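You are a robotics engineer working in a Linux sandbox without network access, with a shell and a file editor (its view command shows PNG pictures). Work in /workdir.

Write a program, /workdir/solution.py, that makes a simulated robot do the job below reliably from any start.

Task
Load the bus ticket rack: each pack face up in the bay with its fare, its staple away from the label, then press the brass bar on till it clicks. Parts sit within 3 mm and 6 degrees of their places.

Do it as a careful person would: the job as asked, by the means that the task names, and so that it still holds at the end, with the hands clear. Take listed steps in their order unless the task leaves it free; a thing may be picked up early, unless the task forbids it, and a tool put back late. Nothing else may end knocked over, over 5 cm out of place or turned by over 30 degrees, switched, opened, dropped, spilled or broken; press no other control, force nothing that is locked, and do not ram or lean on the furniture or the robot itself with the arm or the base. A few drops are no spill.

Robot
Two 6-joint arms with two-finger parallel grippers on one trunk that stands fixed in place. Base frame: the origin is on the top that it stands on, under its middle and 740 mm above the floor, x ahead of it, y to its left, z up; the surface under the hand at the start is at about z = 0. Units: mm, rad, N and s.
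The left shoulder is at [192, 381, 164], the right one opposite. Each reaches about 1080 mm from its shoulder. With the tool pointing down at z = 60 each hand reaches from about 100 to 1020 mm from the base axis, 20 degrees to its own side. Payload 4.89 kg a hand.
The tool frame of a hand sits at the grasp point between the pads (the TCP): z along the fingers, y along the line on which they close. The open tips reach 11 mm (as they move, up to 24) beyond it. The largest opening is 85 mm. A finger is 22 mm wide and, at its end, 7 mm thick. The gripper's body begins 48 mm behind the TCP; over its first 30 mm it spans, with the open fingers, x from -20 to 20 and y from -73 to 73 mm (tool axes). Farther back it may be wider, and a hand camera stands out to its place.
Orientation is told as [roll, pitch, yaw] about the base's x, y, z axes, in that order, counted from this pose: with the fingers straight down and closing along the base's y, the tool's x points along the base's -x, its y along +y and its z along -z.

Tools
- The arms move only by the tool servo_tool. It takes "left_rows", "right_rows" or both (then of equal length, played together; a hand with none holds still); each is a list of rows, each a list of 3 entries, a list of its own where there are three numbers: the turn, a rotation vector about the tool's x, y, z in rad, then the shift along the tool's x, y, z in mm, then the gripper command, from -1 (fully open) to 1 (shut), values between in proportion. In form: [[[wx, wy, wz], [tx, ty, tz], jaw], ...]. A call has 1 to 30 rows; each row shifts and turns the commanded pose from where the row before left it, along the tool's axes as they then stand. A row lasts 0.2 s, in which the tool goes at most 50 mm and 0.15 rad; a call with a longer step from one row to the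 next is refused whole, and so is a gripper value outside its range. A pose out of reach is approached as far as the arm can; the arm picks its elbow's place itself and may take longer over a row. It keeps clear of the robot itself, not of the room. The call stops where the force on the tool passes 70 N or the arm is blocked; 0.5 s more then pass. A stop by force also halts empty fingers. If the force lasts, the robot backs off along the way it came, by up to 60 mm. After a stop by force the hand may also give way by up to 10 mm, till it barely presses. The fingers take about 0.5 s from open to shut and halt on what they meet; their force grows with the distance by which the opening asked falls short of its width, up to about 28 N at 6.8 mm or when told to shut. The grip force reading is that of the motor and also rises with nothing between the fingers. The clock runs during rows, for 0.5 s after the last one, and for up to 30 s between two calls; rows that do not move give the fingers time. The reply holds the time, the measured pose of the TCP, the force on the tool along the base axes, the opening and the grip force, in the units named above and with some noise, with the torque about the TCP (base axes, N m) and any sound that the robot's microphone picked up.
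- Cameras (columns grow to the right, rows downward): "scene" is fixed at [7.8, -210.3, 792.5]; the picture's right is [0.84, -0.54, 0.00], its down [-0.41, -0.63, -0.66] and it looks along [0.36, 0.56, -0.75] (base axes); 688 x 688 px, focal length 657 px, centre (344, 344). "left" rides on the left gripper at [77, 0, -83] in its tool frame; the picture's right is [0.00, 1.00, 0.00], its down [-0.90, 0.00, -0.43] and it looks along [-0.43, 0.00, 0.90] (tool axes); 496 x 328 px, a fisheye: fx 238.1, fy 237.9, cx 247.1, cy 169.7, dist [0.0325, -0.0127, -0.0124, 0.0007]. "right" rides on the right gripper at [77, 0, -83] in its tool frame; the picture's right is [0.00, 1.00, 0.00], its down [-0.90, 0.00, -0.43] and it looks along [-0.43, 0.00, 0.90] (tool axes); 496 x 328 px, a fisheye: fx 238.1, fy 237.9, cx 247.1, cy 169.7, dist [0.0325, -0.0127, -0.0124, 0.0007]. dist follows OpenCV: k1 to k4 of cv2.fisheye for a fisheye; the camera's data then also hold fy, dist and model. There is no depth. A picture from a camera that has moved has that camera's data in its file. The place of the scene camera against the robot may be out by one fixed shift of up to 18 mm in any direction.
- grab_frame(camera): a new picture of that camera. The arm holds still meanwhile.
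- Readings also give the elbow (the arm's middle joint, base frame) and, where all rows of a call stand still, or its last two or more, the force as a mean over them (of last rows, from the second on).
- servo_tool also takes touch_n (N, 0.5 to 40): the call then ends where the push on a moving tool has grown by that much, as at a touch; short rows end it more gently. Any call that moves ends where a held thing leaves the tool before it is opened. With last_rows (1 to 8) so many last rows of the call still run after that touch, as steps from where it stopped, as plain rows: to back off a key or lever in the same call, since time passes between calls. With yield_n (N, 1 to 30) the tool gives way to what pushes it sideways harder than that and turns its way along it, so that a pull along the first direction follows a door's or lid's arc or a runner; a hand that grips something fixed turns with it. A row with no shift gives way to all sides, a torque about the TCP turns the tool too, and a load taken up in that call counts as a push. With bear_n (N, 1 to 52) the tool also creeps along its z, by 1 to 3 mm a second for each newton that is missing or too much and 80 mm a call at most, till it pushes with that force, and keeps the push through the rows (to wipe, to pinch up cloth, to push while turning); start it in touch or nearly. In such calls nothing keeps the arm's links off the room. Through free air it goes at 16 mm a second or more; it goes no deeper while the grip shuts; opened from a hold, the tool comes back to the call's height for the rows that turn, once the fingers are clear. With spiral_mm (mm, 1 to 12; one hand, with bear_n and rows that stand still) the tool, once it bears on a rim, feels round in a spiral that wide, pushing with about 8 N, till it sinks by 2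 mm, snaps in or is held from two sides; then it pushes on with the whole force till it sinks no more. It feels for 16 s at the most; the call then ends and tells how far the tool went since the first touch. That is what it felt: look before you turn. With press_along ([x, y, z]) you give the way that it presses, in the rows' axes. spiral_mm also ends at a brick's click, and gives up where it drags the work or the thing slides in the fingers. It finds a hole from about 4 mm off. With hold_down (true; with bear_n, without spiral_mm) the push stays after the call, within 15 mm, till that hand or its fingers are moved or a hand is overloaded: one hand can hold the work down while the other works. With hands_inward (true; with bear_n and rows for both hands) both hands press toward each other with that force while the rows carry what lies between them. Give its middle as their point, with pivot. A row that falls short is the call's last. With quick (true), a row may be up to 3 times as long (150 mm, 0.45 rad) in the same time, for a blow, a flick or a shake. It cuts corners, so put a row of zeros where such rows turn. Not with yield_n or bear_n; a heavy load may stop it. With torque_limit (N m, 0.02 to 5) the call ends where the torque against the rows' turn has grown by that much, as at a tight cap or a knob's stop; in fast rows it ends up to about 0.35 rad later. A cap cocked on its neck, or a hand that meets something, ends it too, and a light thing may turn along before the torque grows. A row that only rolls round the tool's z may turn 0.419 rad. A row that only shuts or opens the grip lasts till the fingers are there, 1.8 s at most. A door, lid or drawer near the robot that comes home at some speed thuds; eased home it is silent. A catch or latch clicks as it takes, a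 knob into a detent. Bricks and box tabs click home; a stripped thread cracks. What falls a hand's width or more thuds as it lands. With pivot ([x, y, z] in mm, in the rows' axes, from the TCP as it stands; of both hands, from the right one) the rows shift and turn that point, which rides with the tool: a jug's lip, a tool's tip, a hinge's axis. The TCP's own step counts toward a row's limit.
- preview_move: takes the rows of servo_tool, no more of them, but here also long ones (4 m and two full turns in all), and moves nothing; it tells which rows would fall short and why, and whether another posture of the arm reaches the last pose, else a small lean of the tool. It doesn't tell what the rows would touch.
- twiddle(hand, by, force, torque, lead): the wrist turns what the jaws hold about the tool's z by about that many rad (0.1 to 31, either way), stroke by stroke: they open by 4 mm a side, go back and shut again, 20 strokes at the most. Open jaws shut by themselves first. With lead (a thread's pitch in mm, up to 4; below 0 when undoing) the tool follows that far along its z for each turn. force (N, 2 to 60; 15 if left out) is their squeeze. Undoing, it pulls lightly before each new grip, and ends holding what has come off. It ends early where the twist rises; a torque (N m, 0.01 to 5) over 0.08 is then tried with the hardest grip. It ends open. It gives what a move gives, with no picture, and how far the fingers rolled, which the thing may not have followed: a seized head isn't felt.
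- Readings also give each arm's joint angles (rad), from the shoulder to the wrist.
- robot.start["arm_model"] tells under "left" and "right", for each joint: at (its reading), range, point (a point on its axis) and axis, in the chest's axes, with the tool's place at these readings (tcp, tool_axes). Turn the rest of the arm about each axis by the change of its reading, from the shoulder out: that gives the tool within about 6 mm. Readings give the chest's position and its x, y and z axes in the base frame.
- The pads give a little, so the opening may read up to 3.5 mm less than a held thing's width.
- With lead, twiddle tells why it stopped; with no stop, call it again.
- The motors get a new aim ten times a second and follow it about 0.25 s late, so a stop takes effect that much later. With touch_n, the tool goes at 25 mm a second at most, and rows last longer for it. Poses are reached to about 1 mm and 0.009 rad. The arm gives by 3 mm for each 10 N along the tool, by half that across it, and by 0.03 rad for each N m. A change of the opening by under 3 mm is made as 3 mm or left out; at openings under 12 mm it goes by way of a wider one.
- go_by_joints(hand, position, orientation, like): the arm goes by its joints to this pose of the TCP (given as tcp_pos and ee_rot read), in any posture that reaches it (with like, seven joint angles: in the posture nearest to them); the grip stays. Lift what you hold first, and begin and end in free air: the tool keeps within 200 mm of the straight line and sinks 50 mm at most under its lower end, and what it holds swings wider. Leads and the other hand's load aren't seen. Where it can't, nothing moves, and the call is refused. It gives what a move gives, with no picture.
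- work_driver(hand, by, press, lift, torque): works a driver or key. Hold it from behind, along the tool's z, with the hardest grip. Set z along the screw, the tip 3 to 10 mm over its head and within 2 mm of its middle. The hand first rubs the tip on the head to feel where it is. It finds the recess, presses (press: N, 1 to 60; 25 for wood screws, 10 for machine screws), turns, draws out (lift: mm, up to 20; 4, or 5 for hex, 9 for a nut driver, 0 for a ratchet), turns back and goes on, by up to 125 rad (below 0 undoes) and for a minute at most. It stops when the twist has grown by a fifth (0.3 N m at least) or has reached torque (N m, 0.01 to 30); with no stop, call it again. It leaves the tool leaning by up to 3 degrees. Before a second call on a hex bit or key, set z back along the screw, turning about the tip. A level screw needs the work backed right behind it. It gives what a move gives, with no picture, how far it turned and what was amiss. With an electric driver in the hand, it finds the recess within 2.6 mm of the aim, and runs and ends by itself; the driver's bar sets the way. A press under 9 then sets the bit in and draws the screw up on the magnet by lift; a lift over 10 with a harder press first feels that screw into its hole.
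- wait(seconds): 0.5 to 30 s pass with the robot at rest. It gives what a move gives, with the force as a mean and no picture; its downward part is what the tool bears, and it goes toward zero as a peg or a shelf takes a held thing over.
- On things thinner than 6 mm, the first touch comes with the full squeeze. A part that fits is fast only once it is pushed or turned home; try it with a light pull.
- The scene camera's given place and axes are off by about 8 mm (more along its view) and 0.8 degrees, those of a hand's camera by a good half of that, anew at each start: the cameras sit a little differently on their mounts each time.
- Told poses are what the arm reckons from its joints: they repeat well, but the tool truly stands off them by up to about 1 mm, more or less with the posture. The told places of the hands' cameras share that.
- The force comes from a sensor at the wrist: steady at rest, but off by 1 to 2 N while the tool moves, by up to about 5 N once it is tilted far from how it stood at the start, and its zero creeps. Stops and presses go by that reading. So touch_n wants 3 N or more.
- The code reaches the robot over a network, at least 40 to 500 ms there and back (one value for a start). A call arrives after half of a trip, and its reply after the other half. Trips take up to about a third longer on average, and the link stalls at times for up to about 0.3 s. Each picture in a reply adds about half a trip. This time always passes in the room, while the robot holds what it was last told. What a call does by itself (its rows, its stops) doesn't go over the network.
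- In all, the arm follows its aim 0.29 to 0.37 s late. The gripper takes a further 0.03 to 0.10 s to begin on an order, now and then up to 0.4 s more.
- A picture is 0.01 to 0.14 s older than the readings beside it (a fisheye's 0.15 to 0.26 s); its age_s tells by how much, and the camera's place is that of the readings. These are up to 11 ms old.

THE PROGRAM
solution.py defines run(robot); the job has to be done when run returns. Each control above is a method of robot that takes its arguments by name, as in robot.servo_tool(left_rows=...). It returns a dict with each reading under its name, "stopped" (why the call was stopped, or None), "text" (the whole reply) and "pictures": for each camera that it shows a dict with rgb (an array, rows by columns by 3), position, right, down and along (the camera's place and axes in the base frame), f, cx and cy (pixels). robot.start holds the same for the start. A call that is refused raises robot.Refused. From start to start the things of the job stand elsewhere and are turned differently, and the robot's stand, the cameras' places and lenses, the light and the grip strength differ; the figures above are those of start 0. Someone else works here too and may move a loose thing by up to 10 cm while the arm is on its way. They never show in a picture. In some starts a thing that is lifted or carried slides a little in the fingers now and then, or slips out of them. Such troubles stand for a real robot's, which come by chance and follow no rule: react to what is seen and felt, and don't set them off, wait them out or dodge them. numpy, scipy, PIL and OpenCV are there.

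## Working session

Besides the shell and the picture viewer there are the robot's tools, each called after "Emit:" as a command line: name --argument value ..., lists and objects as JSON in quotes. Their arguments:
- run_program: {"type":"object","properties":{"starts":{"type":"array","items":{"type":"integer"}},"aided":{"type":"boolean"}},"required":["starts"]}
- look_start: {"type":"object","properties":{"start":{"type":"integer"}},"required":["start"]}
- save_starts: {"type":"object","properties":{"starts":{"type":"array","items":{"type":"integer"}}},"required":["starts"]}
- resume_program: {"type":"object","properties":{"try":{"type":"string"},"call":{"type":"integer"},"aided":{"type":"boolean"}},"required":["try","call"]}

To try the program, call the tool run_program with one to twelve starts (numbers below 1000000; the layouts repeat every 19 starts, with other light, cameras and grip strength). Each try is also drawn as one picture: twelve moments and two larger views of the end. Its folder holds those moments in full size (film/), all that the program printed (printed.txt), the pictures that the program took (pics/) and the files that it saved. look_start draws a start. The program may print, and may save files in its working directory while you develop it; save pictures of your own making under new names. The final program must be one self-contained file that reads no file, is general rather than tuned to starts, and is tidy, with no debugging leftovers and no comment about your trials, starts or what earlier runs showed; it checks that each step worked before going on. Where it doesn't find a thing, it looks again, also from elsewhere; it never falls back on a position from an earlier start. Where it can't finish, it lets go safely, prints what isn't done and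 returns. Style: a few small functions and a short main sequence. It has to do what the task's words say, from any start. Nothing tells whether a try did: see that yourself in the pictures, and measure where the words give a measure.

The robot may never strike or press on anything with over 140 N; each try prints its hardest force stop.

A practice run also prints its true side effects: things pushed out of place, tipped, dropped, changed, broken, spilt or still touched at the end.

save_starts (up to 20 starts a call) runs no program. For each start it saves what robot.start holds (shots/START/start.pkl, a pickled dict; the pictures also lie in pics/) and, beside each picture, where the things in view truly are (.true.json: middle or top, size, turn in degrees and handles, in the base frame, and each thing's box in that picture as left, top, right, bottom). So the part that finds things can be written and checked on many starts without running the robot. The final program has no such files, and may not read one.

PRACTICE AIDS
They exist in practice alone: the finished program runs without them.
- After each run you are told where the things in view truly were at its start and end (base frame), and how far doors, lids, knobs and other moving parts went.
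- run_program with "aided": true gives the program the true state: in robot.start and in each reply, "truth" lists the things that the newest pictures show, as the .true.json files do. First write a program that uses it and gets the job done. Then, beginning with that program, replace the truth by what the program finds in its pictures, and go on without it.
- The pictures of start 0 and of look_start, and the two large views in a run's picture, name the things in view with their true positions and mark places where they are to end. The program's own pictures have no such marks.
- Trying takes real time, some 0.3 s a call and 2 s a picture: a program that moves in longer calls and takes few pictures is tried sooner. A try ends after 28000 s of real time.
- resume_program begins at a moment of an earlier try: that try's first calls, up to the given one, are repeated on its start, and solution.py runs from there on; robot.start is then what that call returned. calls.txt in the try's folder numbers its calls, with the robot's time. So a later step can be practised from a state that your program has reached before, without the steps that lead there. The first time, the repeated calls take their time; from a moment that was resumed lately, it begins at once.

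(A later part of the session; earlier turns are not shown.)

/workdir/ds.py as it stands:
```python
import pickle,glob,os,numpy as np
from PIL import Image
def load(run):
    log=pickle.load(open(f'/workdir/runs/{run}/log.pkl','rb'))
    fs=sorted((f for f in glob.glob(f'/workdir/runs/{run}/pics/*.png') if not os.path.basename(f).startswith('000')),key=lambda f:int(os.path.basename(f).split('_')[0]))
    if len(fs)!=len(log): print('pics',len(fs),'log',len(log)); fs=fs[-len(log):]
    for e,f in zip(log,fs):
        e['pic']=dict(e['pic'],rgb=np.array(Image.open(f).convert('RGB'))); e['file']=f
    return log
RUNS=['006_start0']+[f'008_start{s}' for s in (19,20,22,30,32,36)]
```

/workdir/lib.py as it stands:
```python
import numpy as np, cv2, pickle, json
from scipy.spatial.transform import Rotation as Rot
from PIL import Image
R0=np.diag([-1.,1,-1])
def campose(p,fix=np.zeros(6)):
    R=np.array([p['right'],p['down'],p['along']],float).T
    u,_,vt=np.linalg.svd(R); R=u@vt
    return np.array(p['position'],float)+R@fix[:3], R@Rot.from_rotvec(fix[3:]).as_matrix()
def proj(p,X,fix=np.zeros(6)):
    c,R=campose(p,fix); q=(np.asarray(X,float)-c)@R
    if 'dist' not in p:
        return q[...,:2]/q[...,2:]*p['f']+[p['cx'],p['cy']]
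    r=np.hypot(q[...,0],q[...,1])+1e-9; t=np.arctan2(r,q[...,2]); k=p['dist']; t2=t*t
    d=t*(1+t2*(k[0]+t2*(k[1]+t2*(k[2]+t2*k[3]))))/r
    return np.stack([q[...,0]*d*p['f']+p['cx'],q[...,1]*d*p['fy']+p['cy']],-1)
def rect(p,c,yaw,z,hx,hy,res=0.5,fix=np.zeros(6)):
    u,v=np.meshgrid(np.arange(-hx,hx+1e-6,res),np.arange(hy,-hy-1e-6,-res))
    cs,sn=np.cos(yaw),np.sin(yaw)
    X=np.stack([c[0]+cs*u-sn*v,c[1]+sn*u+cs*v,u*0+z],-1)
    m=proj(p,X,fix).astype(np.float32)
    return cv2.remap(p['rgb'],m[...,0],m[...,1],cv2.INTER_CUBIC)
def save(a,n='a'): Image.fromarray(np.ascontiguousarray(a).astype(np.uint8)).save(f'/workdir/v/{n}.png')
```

```bash
cd /workdir && cat vis.py
```

```text
class View:
    """A hand camera's picture. The mount is the camera's own shift and turn, shared by its views."""

    def __init__(self, picture, mount, tool, opening):
        self.data, self.mount, self.tool, self.opening = picture, mount, tool, opening
        self.rgb = picture["rgb"].astype(np.float32)
        self.turn = Rotation.from_matrix(np.column_stack([picture[k] for k in ("right", "down", "along")]))
        self.grey = self.rgb.sum(2)
        self.soft = cv2.GaussianBlur(self.rgb, (0, 0), 0.8)
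        chroma = -np.diff(np.log(self.soft + 12), axis=2)
        lit = chroma[(self.soft.max(2) > 50) & (self.soft.max(2) < 235)]
        table = np.array([-0.01, 0.11])
        for radius in (0.15, 0.08, 0.05):
            near = lit[np.linalg.norm(lit - table, axis=1) < radius]
            table = np.median(near, axis=0) if len(near) else table
        self.chroma = (chroma - table).astype(np.float32)
        self.hidden = self.label = np.zeros(self.grey.shape, np.float32)

    def hide(self, things):
        """Marks what these things (pose, shape) hide, so that no edge is looked for there."""
        self.hidden = cv2.dilate(sum((self.covered(*thing) for thing in things), 0 * self.hidden), np.ones((5, 5)))

    def eye(self):
        return np.array(self.data["position"]) + self.turn.apply(self.mount[:3])

    def project(self, points):
        ray = (points - self.eye()) @ (self.turn * Rotation.from_rotvec(self.mount[3:])).as_matrix()
        off = np.hypot(ray[..., 0], ray[..., 1]) + 1e-9
        angle = np.arctan2(off, ray[..., 2])
        scale = angle * np.polyval([*self.data["dist"][::-1], 1], np.minimum(angle, 1.2) ** 2) / off
        return ray[..., :2] * scale[..., None] * [self.data["f"], self.data["fy"]] + [self.data["cx"], self.data["cy"]]

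    def sees(self, points):
        """Which points lie within the picture and not behind a finger."""
        pixels = self.project(points)
        inside = np.all((pixels > 4) & (pixels < np.array(self.rgb.shape[1::-1]) - 5), axis=-1)
        inside &= np.linalg.norm(pixels - [self.data["cx"], self.data["cy"]], axis=-1) < self.data["f"]
        eye = relative(pose_of(*self.eye()), self.tool)[:3]
        ray = (points - self.eye()) @ axes(self.tool)
        for x in (-13, 0, 13):
            share = (x - eye[0]) / np.maximum(ray[..., 0], 1e-6)
            height = eye[2] + share * ray[..., 2]
            over_tips = height + tip_reach(self.opening)
            aside = np.abs(eye[1] + share * ray[..., 1]) - self.opening / 2
            finger = (over_tips > -1.5) & (aside > -1) & (aside < np.maximum(14, 1.2 * over_tips - 10))
            inside &= (share > 1) | ~finger & (height < 42)
        return inside

    def facing(self, pose):
        """The cosine of the angle at which a pack's face is seen."""
        return np.cos(np.arctan2(np.hypot(*(eye := relative(pose_of(*self.eye()), pose))[:2]), eye[2] - PACK[2]))

    def covered(self, pose, shape):
        """The pixels that a shape covers at this pose."""
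        mask = np.zeros(self.grey.shape, np.uint8)
        for corners in np.int32(8 * self.project(placed(shape, pose))):
            cv2.fillConvexPoly(mask, cv2.convexHull(corners), 1, shift=3)
        return mask

    def sample(self, image, pixels):
        flat = pixels.reshape(len(pixels), -1, 2).astype(np.float32)
        values = cv2.remap(image, flat, None, cv2.INTER_CUBIC, borderMode=cv2.BORDER_REPLICATE)
        return values.reshape(pixels.shape[:-1] + image.shape[2:])

    def face(self, pose):
        """The ink on the upper face of a pack at this pose, whatever the shadows on it."""
        level = np.log(self.sample(self.grey, self.project(placed(FACE, pose))).clip(0) + 30)
        return cv2.morphologyEx(level, cv2.MORPH_BLACKHAT, np.ones((9, 9), np.uint8))

    def tint(self, pose):
        """The fare whose colour a pack at this pose shows most."""
        return max(FARES, key=lambda colour: self.sample(self.likeness(colour), self.project(placed(FACE, pose))).mean())

    def likeness(self, colour):
        """How well each pixel shows the colour, from 0 to 1."""
        red, yellow = np.moveaxis(self.chroma, 2, 0)
        strength = np.hypot(red, yellow)
        if colour == "cream":
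            level = self.soft[..., 1]
            ink = cv2.morphologyEx(level, cv2.MORPH_BLACKHAT, np.ones((5, 5)))
            inked = ramp(cv2.morphologyEx(ink, cv2.MORPH_CLOSE, np.ones((15, 15))), 5, 12)
            glare, shade = inked * ramp(self.soft.min(2), 160, 210), ramp(level, 130, 60)
            warm = ramp(red + 0.1 * glare - 0.05 * shade, 0.035, 0.065) * ramp(yellow + 0.12 * glare, -0.05, -0.01)
            return np.minimum(warm * ramp(strength - 0.08 * shade, 0.32, 0.25) * ramp(level, 35, 55), 1 - 0.6 * self.label)
        hue, least = HUES[colour]
        least = least * np.interp(self.soft.max(2), [110, 190, 245], [1.3, 1.0, 0.5])
        astray = np.abs(wrap(np.degrees(np.arctan2(yellow, red)) - hue, 360))
        spread = 8 if 40 < hue < 90 else 20
        tinted = ramp(strength, 0.75 * least, 1.15 * least) * ramp(astray, 2 * spread, spread)
        if colour != "brass":
            return tinted
        glint = ramp(cv2.morphologyEx(self.soft.min(2), cv2.MORPH_TOPHAT, np.ones((13, 13))), 30, 60)
        return np.maximum(tinted, glint * ramp(self.soft[..., 0], 200, 225) * (1 - self.label))


def tip_reach(opening):
    return np.interp(opening, [0, 18, 32, 44, 64, 85], [24.1, 24.3, 23.3, 21.8, 17.8, 11.0])


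def survey(views, colour, z):
    """The colour's likeness over the table as seen from above, in cells of 2 mm."""
    points = grid(np.arange(0, 640, 2.0), np.arange(-280, 720, 2.0), z)
    total, weight = 0.0, 1e-6
    for view in views:
        ray = view.eye() - points
        pixels = view.project(points)
        exposed = 1 - 0.95 * ramp(view.sample(view.soft[..., 1], pixels), 225, 250)
        trust = view.sees(points) * exposed * (ray[..., 2] / np.linalg.norm(ray, axis=2)) ** 6
        total = total + trust * view.sample(view.likeness(colour), pixels)
        weight = weight + trust
    return points, (total / weight).astype(np.float32)


def search(views, colour, half, z, decoys=(), near=None):
    """The best place for a flat oblong of that colour and half size, and how well it matches."""
    points, chart = survey(views, colour, z)
    span = np.arange(-max(half[:2]) - 14, max(half[:2]) + 15, 2.0)
    cells = grid(span, span, 0.0)
    x, y = points[..., 0], points[..., 1]
    off_the_arm = np.hypot((x - LEFT_BASE[0]).clip(0), (LEFT_BASE[1] - y).clip(0)) > 90
    allowed = off_the_arm & (x < FRONT + (10 if colour == "brass" else -10)) & (y > -200) & (y < 630)
    if near is not None:
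        allowed &= np.linalg.norm(points[..., :2] - near[:2], axis=2) < 130
    for decoy in decoys:
        allowed &= np.linalg.norm(points[..., :2] - decoy[:2], axis=2) > 25
    fits = []
    for yaw in np.arange(-np.pi / 2, np.pi / 2, 4 / max(half)):
        beyond = (np.abs(cells @ axes(pose_of(yaw=yaw))) - half)[..., :2].max(2)
        core, ring = ramp(beyond, 1, -1), (beyond > 2) & (beyond < 10)
        match = cv2.filter2D(chart, -1, core / core.sum() - ring / ring.sum(), borderType=cv2.BORDER_CONSTANT) * allowed
        at = np.unravel_index(match.argmax(), match.shape)
        fits.append((pose_of(*points[at], yaw), match[at]))
    return best(fits)


def outline(xs, ys, z, contrast, wall=np.inf):
    """Points along an oblong's sides: place, outward normal, colour step and how far its wall may show."""
    spread = lambda low, high: np.linspace(low + 2.5, high - 2.5, max(6, int((high - low) / 6)))
    rows = [(x, y, z, 0, way, 0) for x in spread(*xs) for y, way in zip(ys, (-1, 1))]
    rows += [(x, y, z, way, 0, 0) for y in spread(*ys) for x, way in zip(xs, (-1, 1))]
    return np.array([(*row, *contrast, wall) for row in rows])


RACK_EDGES = np.vstack(
    [outline((-49, -28.45), (-155.4, 155.4), 0, (0.33, 0.33, 0.33)), outline((-51.7, 51.7), (-174, 174), 0, (1, -1, 0), -0.5)]
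    + [outline((-25, 40.5), (y - 16.75, y + 16.75), 0, (-0.33, -0.33, -0.33), -2) for y in range(-125, 126, 50)])
BRASS_STEP = (0.5, 0.5, -1)
BAR_EDGES = outline((-7, 7), (-169, 169), 2.5, BRASS_STEP)
# In the hand the bar shows its near wall too. Only its ends, looked for beside the holes, tell how far off it is.
HELD_BAR_EDGES = np.array(
    [(7 * way, y, z, way, 0, 0, *BRASS_STEP, np.inf) for way, z in ((1, 2.5), (-1, -1.5)) for y in range(-165, 166, 6)]
    + [(x, 169 * way, 2.5, 0, way, 0, *BRASS_STEP, np.inf) for way in (-1, 1) for x in (-5, -4.5, 4.5, 5) * 5])


def find_edges(view, edges, pose, reach):
    """Looks across each edge for its step; gives the edges found, where they show, their normals, and those looked for."""
    points, outward = placed(edges[:, :3], pose), edges[:, 3:6] @ axes(pose).T
    pixels = view.project(points)
    along = view.project(points + np.cross(outward, axes(pose)[:, 2])) - pixels
    along /= np.linalg.norm(along, axis=1, keepdims=True)
    across = along[:, ::-1] * [1, -1]
    across *= np.sign(np.sum((view.project(points + outward) - pixels) * across, axis=1))[:, None]
    wall = np.sum((view.project(points - [0, 0, 4]) - pixels) * across, axis=1)
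    steps = np.arange(-reach - 1, reach + 1.1, 0.25)
    taps = steps[:, None, None] * across[:, None, None] + np.arange(-2, 3)[:, None] * along[:, None, None]
    profile = np.einsum("nstc,nc->ns", view.sample(view.rgb, pixels[:, None, None] + taps), edges[:, 6:9]) / 5
    drop = profile[:, :-6] - profile[:, 6:]
    at = drop[:, 1:-1].argmax(1)
    before, peak, after = (drop[np.arange(len(at)), at + k] for k in range(3))
    offset = steps[at + 4] + 0.25 * np.clip((before - after) / (2 * (before - 2 * peak + after) - 1e-9), -1, 1)
    wanted = view.sees(points) & (wall < edges[:, 9]) & (view.sample(view.hidden, pixels) < 0.1)
    found = wanted & (peak > np.maximum(5, np.maximum(before, after) - 1e-6))
    return edges[found], (pixels + offset[:, None] * across)[found], across[found], edges[wanted]


def fit_edges(views, edges, pose, free=(0, 1, 3), reaches=(8, 5, 3, 2), calibrate=False):
    """Refines the free parts of a pose, and the mount if asked; also gives the share of sides or ends that agree, whichever is less."""
    pose, free, mount = pose.copy(), list(free), views[0].mount
    scale = np.array([1, 1, 1, 0.01, 0.01, 0.01])

    def misses(change):
        pose[free] = first[free] + change[:len(free)] * scale[free]
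        if calibrate:
            mount[:] = change[-6:] * scale
        return np.concatenate([np.sum((seen - view.project(placed(found[:, :3], pose))) * across, axis=1)
                               for view, (found, seen, across, _) in zip(views, matches)] + [0.05 * change])

    first = pose.copy()
    change = np.r_[np.zeros(len(free)), mount / scale] if calibrate else np.zeros(len(free))
    for reach in reaches:
        matches = [find_edges(view, edges, pose, reach) for view in views]
        change = least_squares(misses, change, loss="cauchy", f_scale=reach / 5).x
        agree = np.abs(misses(change)[:-len(change)]) < 1
    found, wanted = (np.abs(np.vstack([match[part] for match in matches])[:, 3:5]) for part in (0, 3))
    sides, ends = found[agree].sum(0) / np.maximum(wanted.sum(0), (30, 1))
    return pose, min(sides, ends) if wanted[:, 1].sum() > 14 else sides


FACE = grid(np.arange(-31, 31.1, 0.5), np.arange(-15, 15.1, 0.5), PACK[2])


def ticket_print():
    """The ink on a pack's face: staple, lines of text, fare, frame and the boxes down both sides."""
    blocks = [(28.3, 29.7, -6, 6, 0.45), (20.3, 24.6, -13, 13, 0.45), (13.3, 15.7, -12.8, 12.8, 0.5), (-1.1, 1.9, -7.2, 7.2, 0.5),
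              (-21.4, -7.9, -7, -4.7, 1), (-21.2, -12.4, -2, 0.1, 1), (-21.4, -8.4, 1.6, 7.4, 0.6),
              (17.7, 18.2, -14.5, 14.5, 0.7), (-30.55, -30.05, -14.5, 14.5, 0.7)]
    for side in (-1, 1):
        strips = [(-30.3, 18, 14.5, 0.25, 0.7), (-30.3, 10.7, 8.8, 0.25, 0.45)]
        for rule in np.linspace(-24.44, 10.7, 7):
            strips += [(rule - 0.25, rule + 0.25, 11.65, 2.85, 0.4), (rule - 4, rule - 1.8, 11.7, 0.9, 0.45)]
        blocks += [(x0, x1, side * y - half, side * y + half, ink) for x0, x1, y, half, ink in strips]
    cover = lambda value, low, high: np.clip(2 * (np.minimum(high, value + 0.25) - np.maximum(low, value - 0.25)), 0, 1)
    return sum(ink * cover(FACE[..., 0] - 0.25, x0, x1) * cover(FACE[..., 1], y0, y1) for x0, x1, y0, y1, ink in blocks)


def climb(score, pose, shape, free, stride):
    """The pose nearby with the best score, and that score. The free parts are in the thing's own axes."""
    size = np.abs(shape).max((0, 1))
    scale = np.r_[1, 1, 1, 1.3 / np.sqrt(size @ size - size[::-1] ** 2)]

    def moved(change):
        step = np.zeros(6)
        step[list(free)] = change
        return compose(pose, step * scale)

    simplex = stride * np.eye(len(free) + 1, len(free), -1)
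    peak = minimize(lambda change: -score(moved(change)), simplex[0], method="Nelder-Mead",
                    options={"initial_simplex": simplex, "xatol": stride / 15, "fatol": np.inf})
    return moved(peak.x), -peak.fun


def fit_shape(views, colour, shape, pose, free=range(6)):
    """Lays a shape's silhouette over the colour; gives the pose and the net count of pixels explained."""
    gains = [np.maximum(view.likeness(colour) - 0.5, view.hidden - 1).astype(np.float32) for view in views]

    def gain(pose):
        masks = [view.covered(pose, shape) for view in views]
        return sum(cv2.mean(g, mask)[0] * cv2.countNonZero(mask) for g, mask in zip(gains, masks))

    for stride in (5, 2):
        pose, score = climb(gain, pose, shape, free, stride)
    return pose, score


def fit_print(view, pose, free=(0, 1, 3), blurs=(3, 1.5, 0.8)):
    """Lays the print over a pack's upper face; gives the pose and the correlation."""
    def soften(image):
        image = cv2.GaussianBlur(image, (0, 0), blur).ravel()
        return (image - image.mean()) / (np.linalg.norm(image - image.mean()) + 1e-9)

    for blur in blurs:
        wanted = soften(ticket_print())
        pose, match = climb(lambda pose: soften(view.face(pose)) @ wanted, pose, PACK_SHAPE, free, blur / 2)
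    return pose, match
```

```bash
cd /workdir && cat motion.py
```

```text
class Stuck(Exception):
    """A step that cannot be finished."""


def raised(pose, by):
    return pose + pose_of(z=by)


class Hand:
    """One arm with its camera. Its poses have no roll, and at yaw 0 the camera is on the robot's side."""

    def __init__(self, robot, side):
        self.robot, self.side = robot, side
        self.sign = 1 if side == "left" else -1
        self.base = np.array(robot.start["arm_model"][side]["point"][0][:2])
        self.reply, self.jaw = robot.start, -1.0
        self.mount, self.calibrated, self.clicked = np.zeros(6), False, False
        self.resync()

    def measured(self):
        return np.r_[self.reply[self.side + "_tcp_pos"], self.reply[self.side + "_ee_rot"][::-1]]

    def width(self):
        return float(self.reply[self.side + "_gripper_width"])

    def holds(self, width):
        return self.jaw == 1 and self.width() > width - 4

    def resync(self):
        self.aim = self.measured()
        self.pose = self.unwound(self.aim)

    def look(self):
        picture = self.robot.grab_frame(camera=self.side)["pictures"][self.side]
        return View(picture, self.mount, self.measured(), self.width())

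    def heading(self, pose):
        """The way the arm points at this pose, which is the yaw in the middle of the wrist's range."""
        wrist = placed([0, 0, 242], pose)[:2] - self.base
        angle = np.arctan2(wrist[1], wrist[0]) + self.sign * np.arcsin(min(1.0, 134 / np.hypot(*wrist)))
        return wrap(angle - self.sign * 0.8) + self.sign * 0.8

    def unwound(self, pose):
        middle = self.heading(pose)
        return np.r_[pose[:3], middle + wrap(pose[3] - middle), pose[4], 0.0]

    def over(self, hub, pose):
        """The pose over the hub with the wrist wound and leaning as at the given one."""
        via = np.r_[hub, max(pose[2], CARRY_Z), pose[3:]]
        twist = np.clip(wrap(pose[3] - self.heading(pose)), -2.9, 2.9)
        for _ in range(4):
            via[3] = self.heading(via) + twist
        return via

    def route(self, goal, *beyond):
        """A way to the goal from which the further poses are in reach, or None. Wide turns are made over a hub."""
        goal = self.unwound(goal)
        ways = [[self.over(hub, self.pose), self.over(hub, goal), goal] for hub in HUBS]
        if np.hypot(*(goal - self.pose)[3:5]) < 0.7:
            ways.insert(0, [goal])
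        for way in ways:
            rows = self.rows([self.unwound(pose) for pose in way + list(beyond)], 400, 1.0)
            if "fall short" not in self.robot.preview_move(**{self.side + "_rows": rows})["text"]:
                return way
        return None

    def rows(self, poses, step, twist):
        rows, aim, last = [], self.aim, self.pose
        for pose in poses:
            count = np.ceil(max(np.linalg.norm((pose - last)[:3]) / step, np.linalg.norm((pose - last)[3:]) / twist, 1))
            for at in np.linspace(last, pose, int(count) + 1)[1:]:
                change = relative(at, aim)
                turn = Rotation.from_matrix(axes(change)).as_rotvec()
                rows.append([(turn * TOOL_AXES).tolist(), (change[:3] * TOOL_AXES).tolist(), self.jaw])
                aim = at
            last = pose
        return rows

    def servo(self, rows, **options):
        self.reply = self.robot.servo_tool(**{self.side + "_rows": rows}, **options)
        self.clicked |= bool(re.search("heard:.*(snap|click)", self.reply["text"]))
        return self.reply["stopped"]

    def still(self, count):
        return [[[0, 0, 0], [0, 0, 0], self.jaw]] * count

    def move(self, *poses, step=40.0, **options):
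        """Goes through the poses, making up once for drift; tells whether it got to the last."""
        for way in (poses, poses[-1:]):
            way = [self.unwound(pose) for pose in way]
            rows = self.rows(way, step, 0.12) + self.still(2)
            stopped = any(self.servo(rows[i:i + 30], **options) for i in range(0, len(rows), 30))
            miss = relative(self.measured(), way[-1])
            if not stopped and np.linalg.norm(miss[:3]) < 2.5 and np.linalg.norm(miss[3:]) < 0.03:
                self.pose, self.aim = way[-1], compose(way[-1], 0.25 * miss)
                return True
            self.resync()
            if stopped or options:
                break
        return False

    def rise(self, z=CARRY_Z):
        return self.pose[2] > z - 2 or self.move(raised(self.pose, z - self.pose[2]))

    def go(self, goal):
        way = self.rise() and self.route(goal)
        return bool(way) and self.move(*way)

    def press(self, force, count):
        self.servo(self.still(count), bear_n=force)
        self.resync()

    def grip(self, opening):
        jaw = float(np.clip(1 - opening / 42.5, -1, 1))
        if jaw != self.jaw:
            self.jaw = jaw
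            self.servo(self.still(4))
        return self.width()

    def swing(self, bearing):
        """Swings high about the arm's own base to that bearing."""
        self.rise(PARK_Z)
        offset = self.pose[:2] - self.base
        start = wrap(np.arctan2(offset[1], offset[0]) - self.sign * 0.8) + self.sign * 0.8
        arc = np.linspace([np.hypot(*offset), start], [400, bearing], int(abs(bearing - start) / 0.15) + 2)
        poses = [pose_of(*(self.base + radius * unit(angle)), self.pose[2]) for radius, angle in arc]
        return self.move(*(pose + pose_of(yaw=self.heading(pose)) for pose in poses))
```

```bash
cd /workdir && sed -n 1,260p job.py
```

```text
class Bench:
    """What is known of the table, and the hand at work there."""

    def __init__(self, robot):
        self.hands = {side: Hand(robot, side) for side in ("left", "right")}
        self.hand = self.rack = None
        self.places, self.loaded, self.surveys = {}, set(), 0

    def use(self, side):
        """Swings the other arm out of the way and this one in."""
        if self.hand is not self.hands[side]:
            for name in sorted(self.hands, key=lambda name: name == side):
                if not self.hands[name].swing(BEARINGS[name][name == side]):
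                    raise Stuck(f"the {name} arm cannot swing")
            self.hand = self.hands[side]
        return self.hand

    def arm_for(self, place):
        """The hand for a thing: the one at work if the thing is neither too near its base nor too far."""
        radius = {side: np.linalg.norm(place[:2] - hand.base) for side, hand in self.hands.items()}
        hand = self.use("left" if radius["right"] > 895 or self.hand.side == "left" and radius["left"] > 300 else "right")
        if not hand.calibrated:
            calibrate(self)
        return hand

    def views_from(self, poses):
        return [self.hand.look() for pose in poses if self.hand.go(pose)]

    def overview(self):
        """Pictures of the whole table, from other places than the last time."""
        self.surveys += 1
        views = self.views_from([pose_of(x, y, 170, yaw) for x, y, yaw in SURVEYS[self.surveys % len(SURVEYS)]])
        if not views:
            raise Stuck("the table cannot be looked over")
        return views

    def bay(self, colour):
        return compose(self.rack, pose_of(7.75, 125 - 50 * FARES.index(colour), 3))

    def bar_seat(self):
        return across(compose(self.rack, pose_of(21.75, 0, 13.5)))

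    def packs_in_rack(self):
        return [(self.bay(colour), PACK_SHAPE) for colour in self.loaded]


def across(pose):
    """The level pose with the same line for its y, and its x pointing away from the robot."""
    x, y = axes(pose)[:2, 1]
    return pose_of(*pose[:3], wrap(np.arctan2(-x, y), np.pi))


def upright(pose):
    return axes(pose)[2, 2] > np.cos(0.2)


def rack_in(view, guess, free):
    """The rack's pose in a view, whichever way round it stands and however far along the guess is out."""
    guesses = [compose(guess, pose_of(y=shift, yaw=turn)) for shift in range(-32, 33, 16) for turn in (0, np.pi)]
    return best(fit_edges([view], RACK_EDGES, guess, free, (12, 6, 3, 2)) for guess in guesses)


def calibrate(bench):
    """Measures the rack, and how the hand's camera is mounted, from pictures all round the rack."""
    hand = bench.hand
    for _ in range(3):
        views = bench.views_from([compose(across(bench.rack), pose_of(*stand)) for stand in RACK_STANDS])
        high = [view for view in views if view.tool[2] > 150]
        if len(high) == 2 and len(views) > 3:
            bench.rack = rack_in(high[1], search(high[1:], "wood", RACK, RACK_Z)[0], (0, 1, 2, 3))[0]
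            bench.rack[2] = RACK_Z
            for some, reaches in ((high, (30, 15, 6, 3)), (views, (8, 4, 2, 2))):
                for view in some:
                    view.hide(bench.packs_in_rack())
                bench.rack, agreement = fit_edges(some, RACK_EDGES, bench.rack, reaches=reaches, calibrate=True)
            if agreement > 0.6:
                hand.calibrated = True
                return
        hand.mount[:] = 0
        bench.rack = search(bench.overview(), "wood", RACK, RACK_Z)[0]
    raise Stuck("the rack is not found")


def check_rack(bench, view, *covering):
    """Measures the rack anew in this view. If it is not there any more, finds it again and gives False."""
    view.hide([*bench.packs_in_rack(), *covering])
    for reaches in ((3, 2), (10, 5, 3, 2)):
        rack, agreement = fit_edges([view], RACK_EDGES, bench.rack, reaches=reaches)
        if agreement > 0.42:
            bench.rack = rack
            return True
    bench.hand.rise(190)
    view = bench.hand.look()
    rack, agreement = rack_in(view, search([view], "wood", RACK, RACK_Z)[0], (0, 1, 3))
    if agreement < 0.6:
        guess = search(bench.overview(), "wood", RACK, RACK_Z)[0]
        rack = next((rack_in(view, guess, (0, 1, 3))[0] for view in bench.views_from([raised(guess, 140)])), guess)
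    bench.rack = rack
    return False


def pick_out(bench, views, colour, z=12, **where):
    """Searches the views for a pack or the bar, which the rack's pale label is not to pass for."""
    for view in views:
        view.label = view.covered(bench.rack, LABEL_SHAPE)
    return search(views, colour, BAR if colour == "brass" else PACK, z, **where)


def flat_pack(views, colour, guess):
    """A pack's pose if it lies face up on the table, and how well its print bears that out."""
    view = max(views, key=lambda view: view.sees(guess[None, :3])[0] / np.linalg.norm(view.eye() - guess[:3]))
    shape = fit_shape([view], colour, PACK_SHAPE, pose_of(*guess[:2], PACK[2], guess[3]), (0, 1, 3))[0]
    return best(fit_print(view, shape + pose_of(yaw=turn)) for turn in (0, np.pi))


def tumbled_pack(bench, colour, guess):
    """A pack's pose however it lies, from pictures all round it; None if no pack is there."""
    first = bench.hand.pose[3]
    views = bench.views_from([pose_of(*(guess[:2] - 25 * unit(yaw)), 115, yaw) for yaw in first + np.arange(4) * np.pi / 2])
    if len(views) < 2:
        return on_table(guess)
    middle = best(pick_out(bench, views, colour, z, near=guess) for z in (10, 25, 40))[0]
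    attitudes = [(0, 0, 0), (0, 0.4, 0), (0, -0.4, 0), (0, 0, 0.8), (0, 0, -0.8), (0, 0, 1.57), (0, 1.56, 0), (1.57, 1.56, 0)]
    body, gain = best(fit_shape(views, colour, PACK_SHAPE, compose(middle, pose_of(0, 0, 0, *attitude))) for attitude in attitudes)
    if gain < 0.25 * sum(view.covered(body, PACK_SHAPE).sum() for view in views):
        return None
    prints = []
    for face in (compose(body, pose_of(yaw=turn, roll=flip)) for turn in (0, np.pi) for flip in (0, np.pi)):
        view = max(views, key=lambda view: view.facing(face))
        prints.append((face, fit_print(view, face, (0, 1, 2, 3))[1] if view.facing(face) > 0.25 else 0.35 - view.facing(face) / 10))
    return best(prints)[0]


def grasps(pack):
    """Ways to take a pack, the best first: the tool's pose, the width gripped and the lean to add that rights the pack."""
    frame, ways = axes(pack), []
    floor = placed(PACK_SHAPE, pack)[..., 2].min()
    for axis, side, lean in product((1, 0), (1, -1), LEANS):
        yaw = np.arctan2(-side * frame[0, axis], side * frame[1, axis])
        tilt = wrap(np.arctan2(-frame[:2, 2] @ unit(yaw), frame[2, 2]) - 0.4) + 0.4
        tilt = np.pi if abs(tilt) > 2.6 else tilt
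        turn = np.clip(tilt - (np.pi / 2 if tilt > 1.9 else 0), 0, QUARTER_TURN)
        turn = turn if lean + turn < LEANS[1] + QUARTER_TURN + 0.01 and not upright(pack) else 0.0
        tip = pack[:2] + unit(yaw) * (np.sign(lean) * (12 if axis else 5) - 7.7 * np.sin(2 * lean))
        height = max(pack[2] - 2, max(floor, 0) + 2 + 11 * abs(np.sin(lean)))
        tool = compose(pose_of(*tip, height, yaw, lean), pose_of(z=tip_reach(2 * PACK[axis])))
        camera = placed([-77, 0, 83], tool)
        if upright(pack):
            cost = 0.5 * (side < 0) if axis and not lean else 3 + abs(lean)
        else:
            cost = 3 * (abs(tilt) > 0.9 and not turn) + abs(lean) + 0.5 * (axis == (turn > 1)) + 2 * abs(frame[2, axis])
        if abs(frame[2, axis]) < 0.75 and camera[0] < FRONT:
            ways.append((cost + (camera[0] < 130), tool, 2 * PACK[axis], turn))
    return [way[1:] for way in sorted(ways, key=lambda way: way[0])]


def plan_grasp(hand, pack, blocked):
    """The best grasp in reach, if any; widths at which the fingers have met something come last."""
    hand.rise()
    for tool, width, turn in sorted(grasps(pack), key=lambda way: blocked.count(way[1])):
        hand.grip(width + 14)
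        if hand.route(raised(tool, HOVER), tool):
            return tool, width, turn
    return None


def inward(pose):
    """The point 80 mm on from a pose toward the open table, facing that way."""
    yaw = np.arctan2(*(HUBS[0] - pose[:2])[::-1])
    return pose_of(*(pose[:2] + 80 * unit(yaw)), PACK[2], yaw)


def draw_out(hand, pack):
    """Drags a pack that no grasp reaches toward the open table, under the shut fingertips."""
    goal, top = inward(pack), placed(PACK_SHAPE, pack)[..., 2].max()
    shift = pose_of(*(goal - pack)[:2])
    hand.grip(0)
    for swerve, (turn, lean) in product((0, -0.4, 0.4), ((0, 0.6), (np.pi, -0.35), (0, 0.87))):
        tips = pose_of(*(pack + shift / 10)[:2], top, goal[3] + swerve + turn, lean)
        tool = compose(tips, pose_of(z=tip_reach(0)))
        if hand.route(raised(tool, HOVER), tool) and hand.go(raised(tool, HOVER)):
            hand.move(raised(tool, -3), touch_n=4)
            hand.move(hand.pose + shift, step=5, bear_n=5, press_along=(-axes(tool)[2] * TOOL_AXES).tolist())
            hand.rise()
            return pack + shift
    raise Stuck("a pack is out of reach")


def inspect_pack(bench, colour, expected, decoys):
    """Looks for the pack from where the hand is; gives its pose, or None, and whether that is sure."""
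    view = bench.hand.look()
    guess, score = pick_out(bench, [view], colour, decoys=decoys, near=expected)
    if score < 0.4 or view.tint(guess) != colour:
        return None, False
    pack, match = flat_pack([view], colour, guess)
    if match > 0.55 or np.linalg.norm((guess - expected)[:2]) > 45:
        return pack, match > 0.55
    return tumbled_pack(bench, colour, guess), True


def approach_pack(bench, colour, blocked):
    """Brings a hand over the pack, looking again till its pose is sure; gives the pose and the grasp."""
    pack, sure, decoys = bench.places[colour], False, []
    for _ in range(16):
        if pack is None:
            views = bench.overview()
            pack, sure = flat_pack(views, colour, pick_out(bench, views, colour, decoys=decoys)[0])[0], False
        hand, expected = bench.arm_for(pack), pack
        grasp = plan_grasp(hand, pack, blocked)
        if sure and not grasp:
            pack, sure = draw_out(hand, pack), False
            continue
        there = hand.go(raised(grasp[0], HOVER) if grasp else inward(pack) + pose_of(z=110, yaw=np.pi))
        if there and sure:
            return pack, grasp
        pack, sure = inspect_pack(bench, colour, expected, decoys) if there else (None, False)
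        if pack is None:
            decoys = decoys[-2:] + [expected]
    raise Stuck(f"the {colour} pack is not found")


def take(hand, tool, width):
    """Goes down to the grasp, grips and lifts; gives False where the fingers meet something else."""
    hand.move(tool, touch_n=6)
    clear = hand.measured()[2] < tool[2] + 6 and (hand.grip(0) < 3 or abs(hand.width() - width) < 4)
    if not clear:
        hand.grip(width + 14)
    hand.rise()
    return clear


def free_spots(bench, colour):
    """Places for a pack on the open table, the clearest first, each with the ways that the tool may face."""
    others = [place[:2] for name, place in bench.places.items() if name not in {colour, *bench.loaded}]
    spots = [pose_of(x, y) for x in range(170, 291, 30) for y in range(0, 271, 30)]

    def clearance(spot):
        from_rack = np.linalg.norm(np.maximum(np.abs(relative(spot, bench.rack)[:2]) - RACK[:2], 0))
        return min([from_rack + 25] + [np.linalg.norm(spot[:2] - other) for other in others])
    return [spot + pose_of(yaw=yaw) for spot in sorted(spots, key=clearance)[:-7:-1] for yaw in (-np.pi / 2, np.pi / 2, np.pi, 0)]


def set_aside(hand, shape, in_hand, spots, turn):
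    """Lays the held thing on the first spot in reach, leaning the tool further by the turn; tells where it is."""
    width = hand.width()
    for spot in spots:
        tool = pose_of(yaw=spot[3], pitch=hand.pose[4] + turn)
        corners = placed(shape, compose(tool, in_hand))
        tool[:3] = spot[:3] - [*corners.mean((0, 1))[:2], corners[..., 2].min()]
        if hand.route(raised(tool, HOVER), tool):
            if hand.go(raised(tool, HOVER)):
                hand.move(raised(tool, -3), touch_n=4)
            if hand.holds(width) and hand.pose[2] > tool[2] + 25:
                break
            hand.grip(width + 14)
            return compose(hand.pose, in_hand)
    raise Stuck("there is no room to lay a part down")
```

```bash
cd /workdir && sed -n 260,500p job.py; cat dv.py; cat t27.py
```

```text
def held_pack(view, in_hand):
    """Where the pack sits in the hand, as it may have slid; None if its print is not there."""
    for x, z in ((0, 0), (0, -4), (6, -2), (-6, -2), (0, -8)):
        pack, match = fit_print(view, compose(view.tool, raised(in_hand, z) + pose_of(x)), (0, 1, 2))
        tilted, better = fit_print(view, pack, (0, 2, 4), (3, 1))
        if max(match, better) > 0.62:
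            return raised(relative(tilted if better > match + 0.04 else pack, view.tool), -0.4)
    return None


def insert(bench, colour, in_hand):
    """Lowers the held pack into its bay and lets go of it once it is seated."""
    hand = bench.hand
    for nudge in NUDGES:
        above = compose(bench.bay(colour), relative(pose_of(), in_hand))
        if not (hand.holds(32) and hand.go(np.r_[above[:2], CARRY_Z, above[3:]]) and hand.holds(32)):
            return
        view = hand.look()
        in_hand = held_pack(view, in_hand)
        if in_hand is None:
            return
        if not check_rack(bench, view, (compose(view.tool, in_hand), PACK_SHAPE)):
            continue
        seat = compose(compose(bench.bay(colour), pose_of(*nudge)), relative(pose_of(), in_hand))
        if hand.move(np.r_[seat[:2], CARRY_Z - 8, seat[3:]]) and hand.move(raised(seat, 7), touch_n=6):
            hand.move(raised(seat, -3), step=1, touch_n=4)
            if 1 < hand.pose[2] - seat[2] < 5.5:
                hand.press(8, 4)
            if abs(hand.pose[2] - seat[2]) < 1.8:
                hand.grip(40)


def in_bay(bench, view, colour):
    bay = bench.bay(colour)
    pack, match = fit_print(view, bay)
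    miss = relative(pack, bay)
    return match > 0.55 and view.tint(pack) == colour and np.abs(miss[:2]).max() < 2 and abs(miss[3]) < 0.05


def on_table(pose):
    return raised(across(pose), PACK[2] - pose[2])


def load_pack(bench, colour):
    """Brings a pack into its bay, by way of the open table where it must be turned or taken anew."""
    blocked = []
    for _ in range(12):
        pack, (tool, width, turn) = approach_pack(bench, colour, blocked)
        hand, in_hand = bench.hand, relative(pack, tool)
        blocked = [] if take(hand, tool, width) else blocked + [width]
        if upright(pack) and width < 48 and not tool[4]:
            insert(bench, colour, pose_of(*in_hand[:4]))
        hand.rise()
        bench.places[colour] = on_table(compose(hand.pose, in_hand))
        if hand.holds(width):
            bench.places[colour] = on_table(set_aside(hand, PACK_SHAPE, in_hand, free_spots(bench, colour), turn))
        elif np.linalg.norm((hand.pose - bench.bay(colour))[:2]) < 40:
            hand.grip(40)
            view = hand.look()
            if check_rack(bench, view, (bench.bay(colour), PACK_SHAPE)) and in_bay(bench, view, colour):
                bench.loaded.add(colour)
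                return
    raise Stuck(f"the {colour} pack will not go into its bay")


def check_bays(bench):
    """Looks into all bays and takes those that are not right off the list."""
    for group in (FARES[:3], FARES[3:]):
        for _ in range(3):
            views = bench.views_from([compose(across(bench.bay(group[1])), pose_of(28, z=65))])
            if views and check_rack(bench, views[0]):
                break
        for colour in group:
            if not views or not in_bay(bench, views[0], colour):
                bench.loaded.discard(colour)
                bench.places[colour] = on_table(bench.bay(colour))


def load_packs(bench):
    for _ in range(4):
        reach = lambda colour: np.linalg.norm(bench.places[colour][:2] - bench.hands["right"].base)
        for colour in sorted(set(FARES) - bench.loaded, key=reach):
            load_pack(bench, colour)
        check_bays(bench)
        if len(bench.loaded) == len(FARES):
            return
    raise Stuck("not all packs stay in their bays")


def tumbled_bar(bench, views, guess):
    """The bar's pose where it has tipped over or the rack hides its edges."""
    for view in views:
        view.hide([(bench.rack, RACK_SHAPE)] if guess[2] < 20 else [])
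    return best(fit_shape(views, "brass", BAR_SHAPE, compose(guess, pose_of(pitch=tip))) for tip in (0, 1.3, -1.3, 2.1, -2.1))[0]


def find_bar(bench):
    """The bar's pose however it lies, from pictures over it."""
    guess = bench.places["brass"]
    for _ in range(6):
        bench.arm_for(guess).grip(36)
        stands = [compose(on_table(guess), pose_of(*stand)) for stand in BAR_STANDS]
        views, expected = bench.views_from(stands[:3]), guess
        guess, score = best(pick_out(bench, views, "brass", z) for z in range(5, 50, 10)) if len(views) > 1 else (None, 0)
        if score < 0.2:
            guess = pick_out(bench, bench.overview(), "brass")[0]
        elif np.linalg.norm((guess - expected)[:2]) < 30:
            bar, agreement = best(fit_edges(views, BAR_EDGES, guess + pose_of(roll=roll), (0, 1, 2, 3, 5), (14, 8, 4, 2))
                                  for roll in (0, 0.1, -0.1))
            if guess[2] > 20:
                check_rack(bench, views[0], (bar, BAR_SHAPE))
            if agreement > (0.55 if on_posts(bench, bar) else 0.8):
                return bar
            return tumbled_bar(bench, views + bench.views_from(stands[3:]), bar if agreement > 0.5 else guess)
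    raise Stuck("the bar is not found")


def right_bar(hand, bar):
    """Takes a bar that has tipped over by the side of its knob and lays it down more upright."""
    knob, yaw = axes(bar)[:, 2], across(bar)[3]
    if knob[:2] @ unit(yaw) > 0 and bar[0] < FRONT - 90:
        yaw += np.pi
    tilt = np.arctan2(-knob[:2] @ unit(yaw), knob[2])
    middle = placed([0, 0, 11.5], bar)
    tool = pose_of(*(middle[:2] - 9 * np.sign(tilt) * unit(yaw)), middle[2] - 6 + tip_reach(18), yaw)
    if hand.go(raised(tool, 50)) and take(hand, tool, 18) and hand.holds(18):
        return set_aside(hand, BAR_SHAPE, relative(bar, tool), [pose_of(*spot) for spot in BAR_SPOTS], np.clip(tilt, -0.4, 1.05))
    return hand.pose


def knob_grasp(bench, bar):
    """The tool's pose on the knob, set off to one side where a finger would come down on the rack."""
    knob = raised(across(compose(bar, pose_of(z=KNOB_HEAD_Z))), KNOB_Z - KNOB_HEAD_Z)
    beside = relative(knob, across(bench.rack))[0]
    return compose(knob, pose_of(5 * np.sign(beside) * (bar[2] < 20 and abs(beside) < RACK[0] + 17)))


def held_bar(bench, view, in_hand):
    """The held bar's pose, as it may have slid or turned between the jaws that centre it, and how well its edges agree."""
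    bar = compose(view.tool, pose_of(in_hand[0], 0, in_hand[2]))
    bar[3] = pick_out(bench, [view], "brass", bar[2], near=bar)[0][3]
    return best(fit_edges([view], HELD_BAR_EDGES, raised(bar, z), (0, 2, 3, 5), (18, 10, 5, 2)) for z in (0, 4))


def lower_bar(bench, in_hand):
    """Lowers the held bar onto the posts; tells whether both went into its holes."""
    hand = bench.hand
    for nudge in NUDGES:
        if not (hand.holds(18) and hand.go(raised(bench.bar_seat(), KNOB_Z + 28)) and hand.holds(18)):
            return False
        view = hand.look()
        bar, agreement = held_bar(bench, view, in_hand)
        if agreement < 0.45 or not check_rack(bench, view, (bar, BAR_SHAPE)):
            continue
        in_hand = pose_of(*relative(bar, view.tool)[:4])
        seat = compose(compose(bench.bar_seat(), pose_of(*nudge)), relative(pose_of(), in_hand))
        if hand.move(raised(seat, 22)) and hand.move(raised(seat, 15), touch_n=6):
            hand.move(raised(seat, -1), step=1, touch_n=4)
            for _ in range(2):
                if 2 < hand.pose[2] - seat[2] < 11 and hand.holds(18):
                    hand.press(10, 4)
            if hand.pose[2] - seat[2] < 2.8 and hand.holds(18):
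                return True
    return False


def on_posts(bench, bar):
    """Whether the bar lies over the posts with both ends down."""
    miss = relative(across(bar), bench.bar_seat())
    return axes(bar)[2, 2] > TIPPED and np.abs(miss[:3]).max() < 3 and abs(miss[3]) < 0.02


def press_home(hand):
    """Presses the held bar down till it clicks."""
    for force in (32, 42):
        if not hand.clicked:
            hand.press(force, 8)


def fit_bar(bench):
    """Takes the bar by its knob, sets it on the posts and presses it on. Once it has clicked it is left alone."""
    for hand in bench.hands.values():
        hand.clicked = False
    for _ in range(12):
        bar, hand = find_bar(bench), bench.hand
        if any(other.clicked for other in bench.hands.values()):
            if on_posts(bench, bar):
                return
            break
        if axes(bar)[2, 2] < TIPPED:
            bench.places["brass"] = right_bar(hand, bar)
            continue
        knob = knob_grasp(bench, bar)
        if not hand.go(raised(knob, 50)):
            raise Stuck("the bar is out of reach")
        if on_posts(bench, bar):
            hand.move(knob, touch_n=6)
            hand.grip(0)
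            press_home(hand)
        elif take(hand, knob, 18) and lower_bar(bench, relative(bar, knob)):
            press_home(hand)
        let_go(hand)
        bench.places["brass"] = hand.pose
    raise Stuck("the bar is not seen pressed on")


def let_go(hand):
    """Sets down whatever the hand holds, opens and draws back."""
    if hand.jaw == 1:
        if hand.holds(14) and hand.pose[2] > 75:
            hand.move(raised(hand.pose, 20 - hand.pose[2]), touch_n=4)
        hand.grip(hand.width() + 14)
    hand.rise(100)


def find_things(bench):
    bench.use("right")
    views = bench.overview()
    bench.rack = search(views, "wood", RACK, RACK_Z)[0]
    calibrate(bench)
    for colour in FARES:
        bench.places[colour] = flat_pack(views, colour, pick_out(bench, views, colour)[0])[0]
    bench.places["brass"] = pick_out(bench, views, "brass", 5)[0]


def run(robot):
    bench = Bench(robot)
    try:
        find_things(bench)
        load_packs(bench)
        fit_bar(bench)
        print("Done: all six packs are in their bays and the bar has clicked on.")
    except (Stuck, robot.Refused) as trouble:
        missing = [f"{FARES.index(colour) + 1}d" for colour in FARES if colour not in bench.loaded]
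        print(f"Not done: {trouble}. Packs not loaded: {', '.join(missing) or 'none'}; the bar is not known to be on.")
    if bench.hand:
        let_go(bench.hand)
        bench.hand.rise(PARK_Z)
exec(''.join(open(f'/workdir/{n}.py').read() for n in('head','vis','motion','job')))
from ds import load,RUNS
from lib import save
import pickle
def views(run):
    L=load(run); M={'left':np.zeros(6),'right':np.zeros(6)}
    for e in L:
        s=e['side']; r=e['reply']
        if 'mount' in e: M[s][:]=e['mount']
        e['v']=View(e['pic'],M[s],np.r_[r[s+'_tcp_pos'],r[s+'_ee_rot'][::-1]],r[s+'_gripper_width'])
    return L,M
def true(e,n):
    t=e['truth'][n]; return pose_of(*t['centre'],wrap(np.radians(t['yaw']+90)))
def show(p): return np.r_[p[:3],np.degrees(p[3:])].round(2).tolist()
def calibrated(run):
    L,M=views(run)
    if run in RUNS:
        m=pickle.load(open('/workdir/v/mounts.pkl','rb'))[run]
        for s in M: M[s][:]=m[s]
    return L
def diff(a,b): d=a-b; d[3:]=wrap(d[3:]); return d
def sheet(L,idx,cols=3,k=1):
    ims=[L[i]['pic']['rgb'] if np.isscalar(i) else i for i in idx]
    while len(ims)%cols: ims.append(ims[0]*0)
    save(cv2.resize(np.vstack([np.hstack(ims[i:i+cols]) for i in range(0,len(ims),cols)]),None,fx=k,fy=k))
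CORNERS=np.array(list(product((-1,1),repeat=3)))
def drawbox(v,pose,half,im=None,col=(255,0,255)):
    im=v.data['rgb'].copy() if im is None else im
    for i,a in enumerate(CORNERS):
        for b in CORNERS[:i]:
            if np.abs(a-b).sum()==2: cv2.polylines(im,[np.int32(8*v.project(placed(np.linspace(a,b,8)*half,pose)))],False,col,1,cv2.LINE_AA,3)
    return im
from t25 import *
V={'one20':lambda v,g:fit_edges([v],HELD_BAR_EDGES,g,(0,2,3,5),(20,10,5,2)),
   'one16up':lambda v,g:fit_edges([v],HELD_BAR_EDGES,g+pose_of(-2,0,3),(0,2,3,5),(16,8,4,2)),
   'two':lambda v,g:best(fit_edges([v],HELD_BAR_EDGES,g+pose_of(z=k),(0,2,3,5),(18,10,5,2)) for k in (0,4))}
bad={k:[] for k in V}; n=0
for run in RUNLIST:
    _,B=cases(run); s=run[4:]
    for v,bar,side,rack in B:
        v.hide([]); g=compose(v.tool,pose_of(0,0,-KNOB_Z)); g[3]=bar[3]
        ref=best(fit_edges([v],HELD_BAR_EDGES,g+pose_of(z=k,roll=q,yaw=0.7*q),(0,2,3,5),(12,6,3,2)) for k in (0,-5) for q in (0,-0.04,0.04))[0]
        for dz,dx,q in ((0,0,0),(5,0,0),(-5,0,0),(0,5,0),(0,-5,0),(0,0,0.04),(0,0,-0.04),(-3,3,0.02),(3,-3,-0.02)):
            g0=g+pose_of(dx,0,dz,0.7*q+0.01,0,q); n+=1
            for k,f in V.items():
                p,a=f(v,g0); e=p-ref
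                if abs(e[0])>0.5 or abs(e[3])>0.005: bad[k].append((s,dz,dx,q,round(e[0],1),round(a,2)))
print(n)
for k in V: print(k,len(bad[k]),[tuple(map(str,b)) for b in bad[k][:12]])
```

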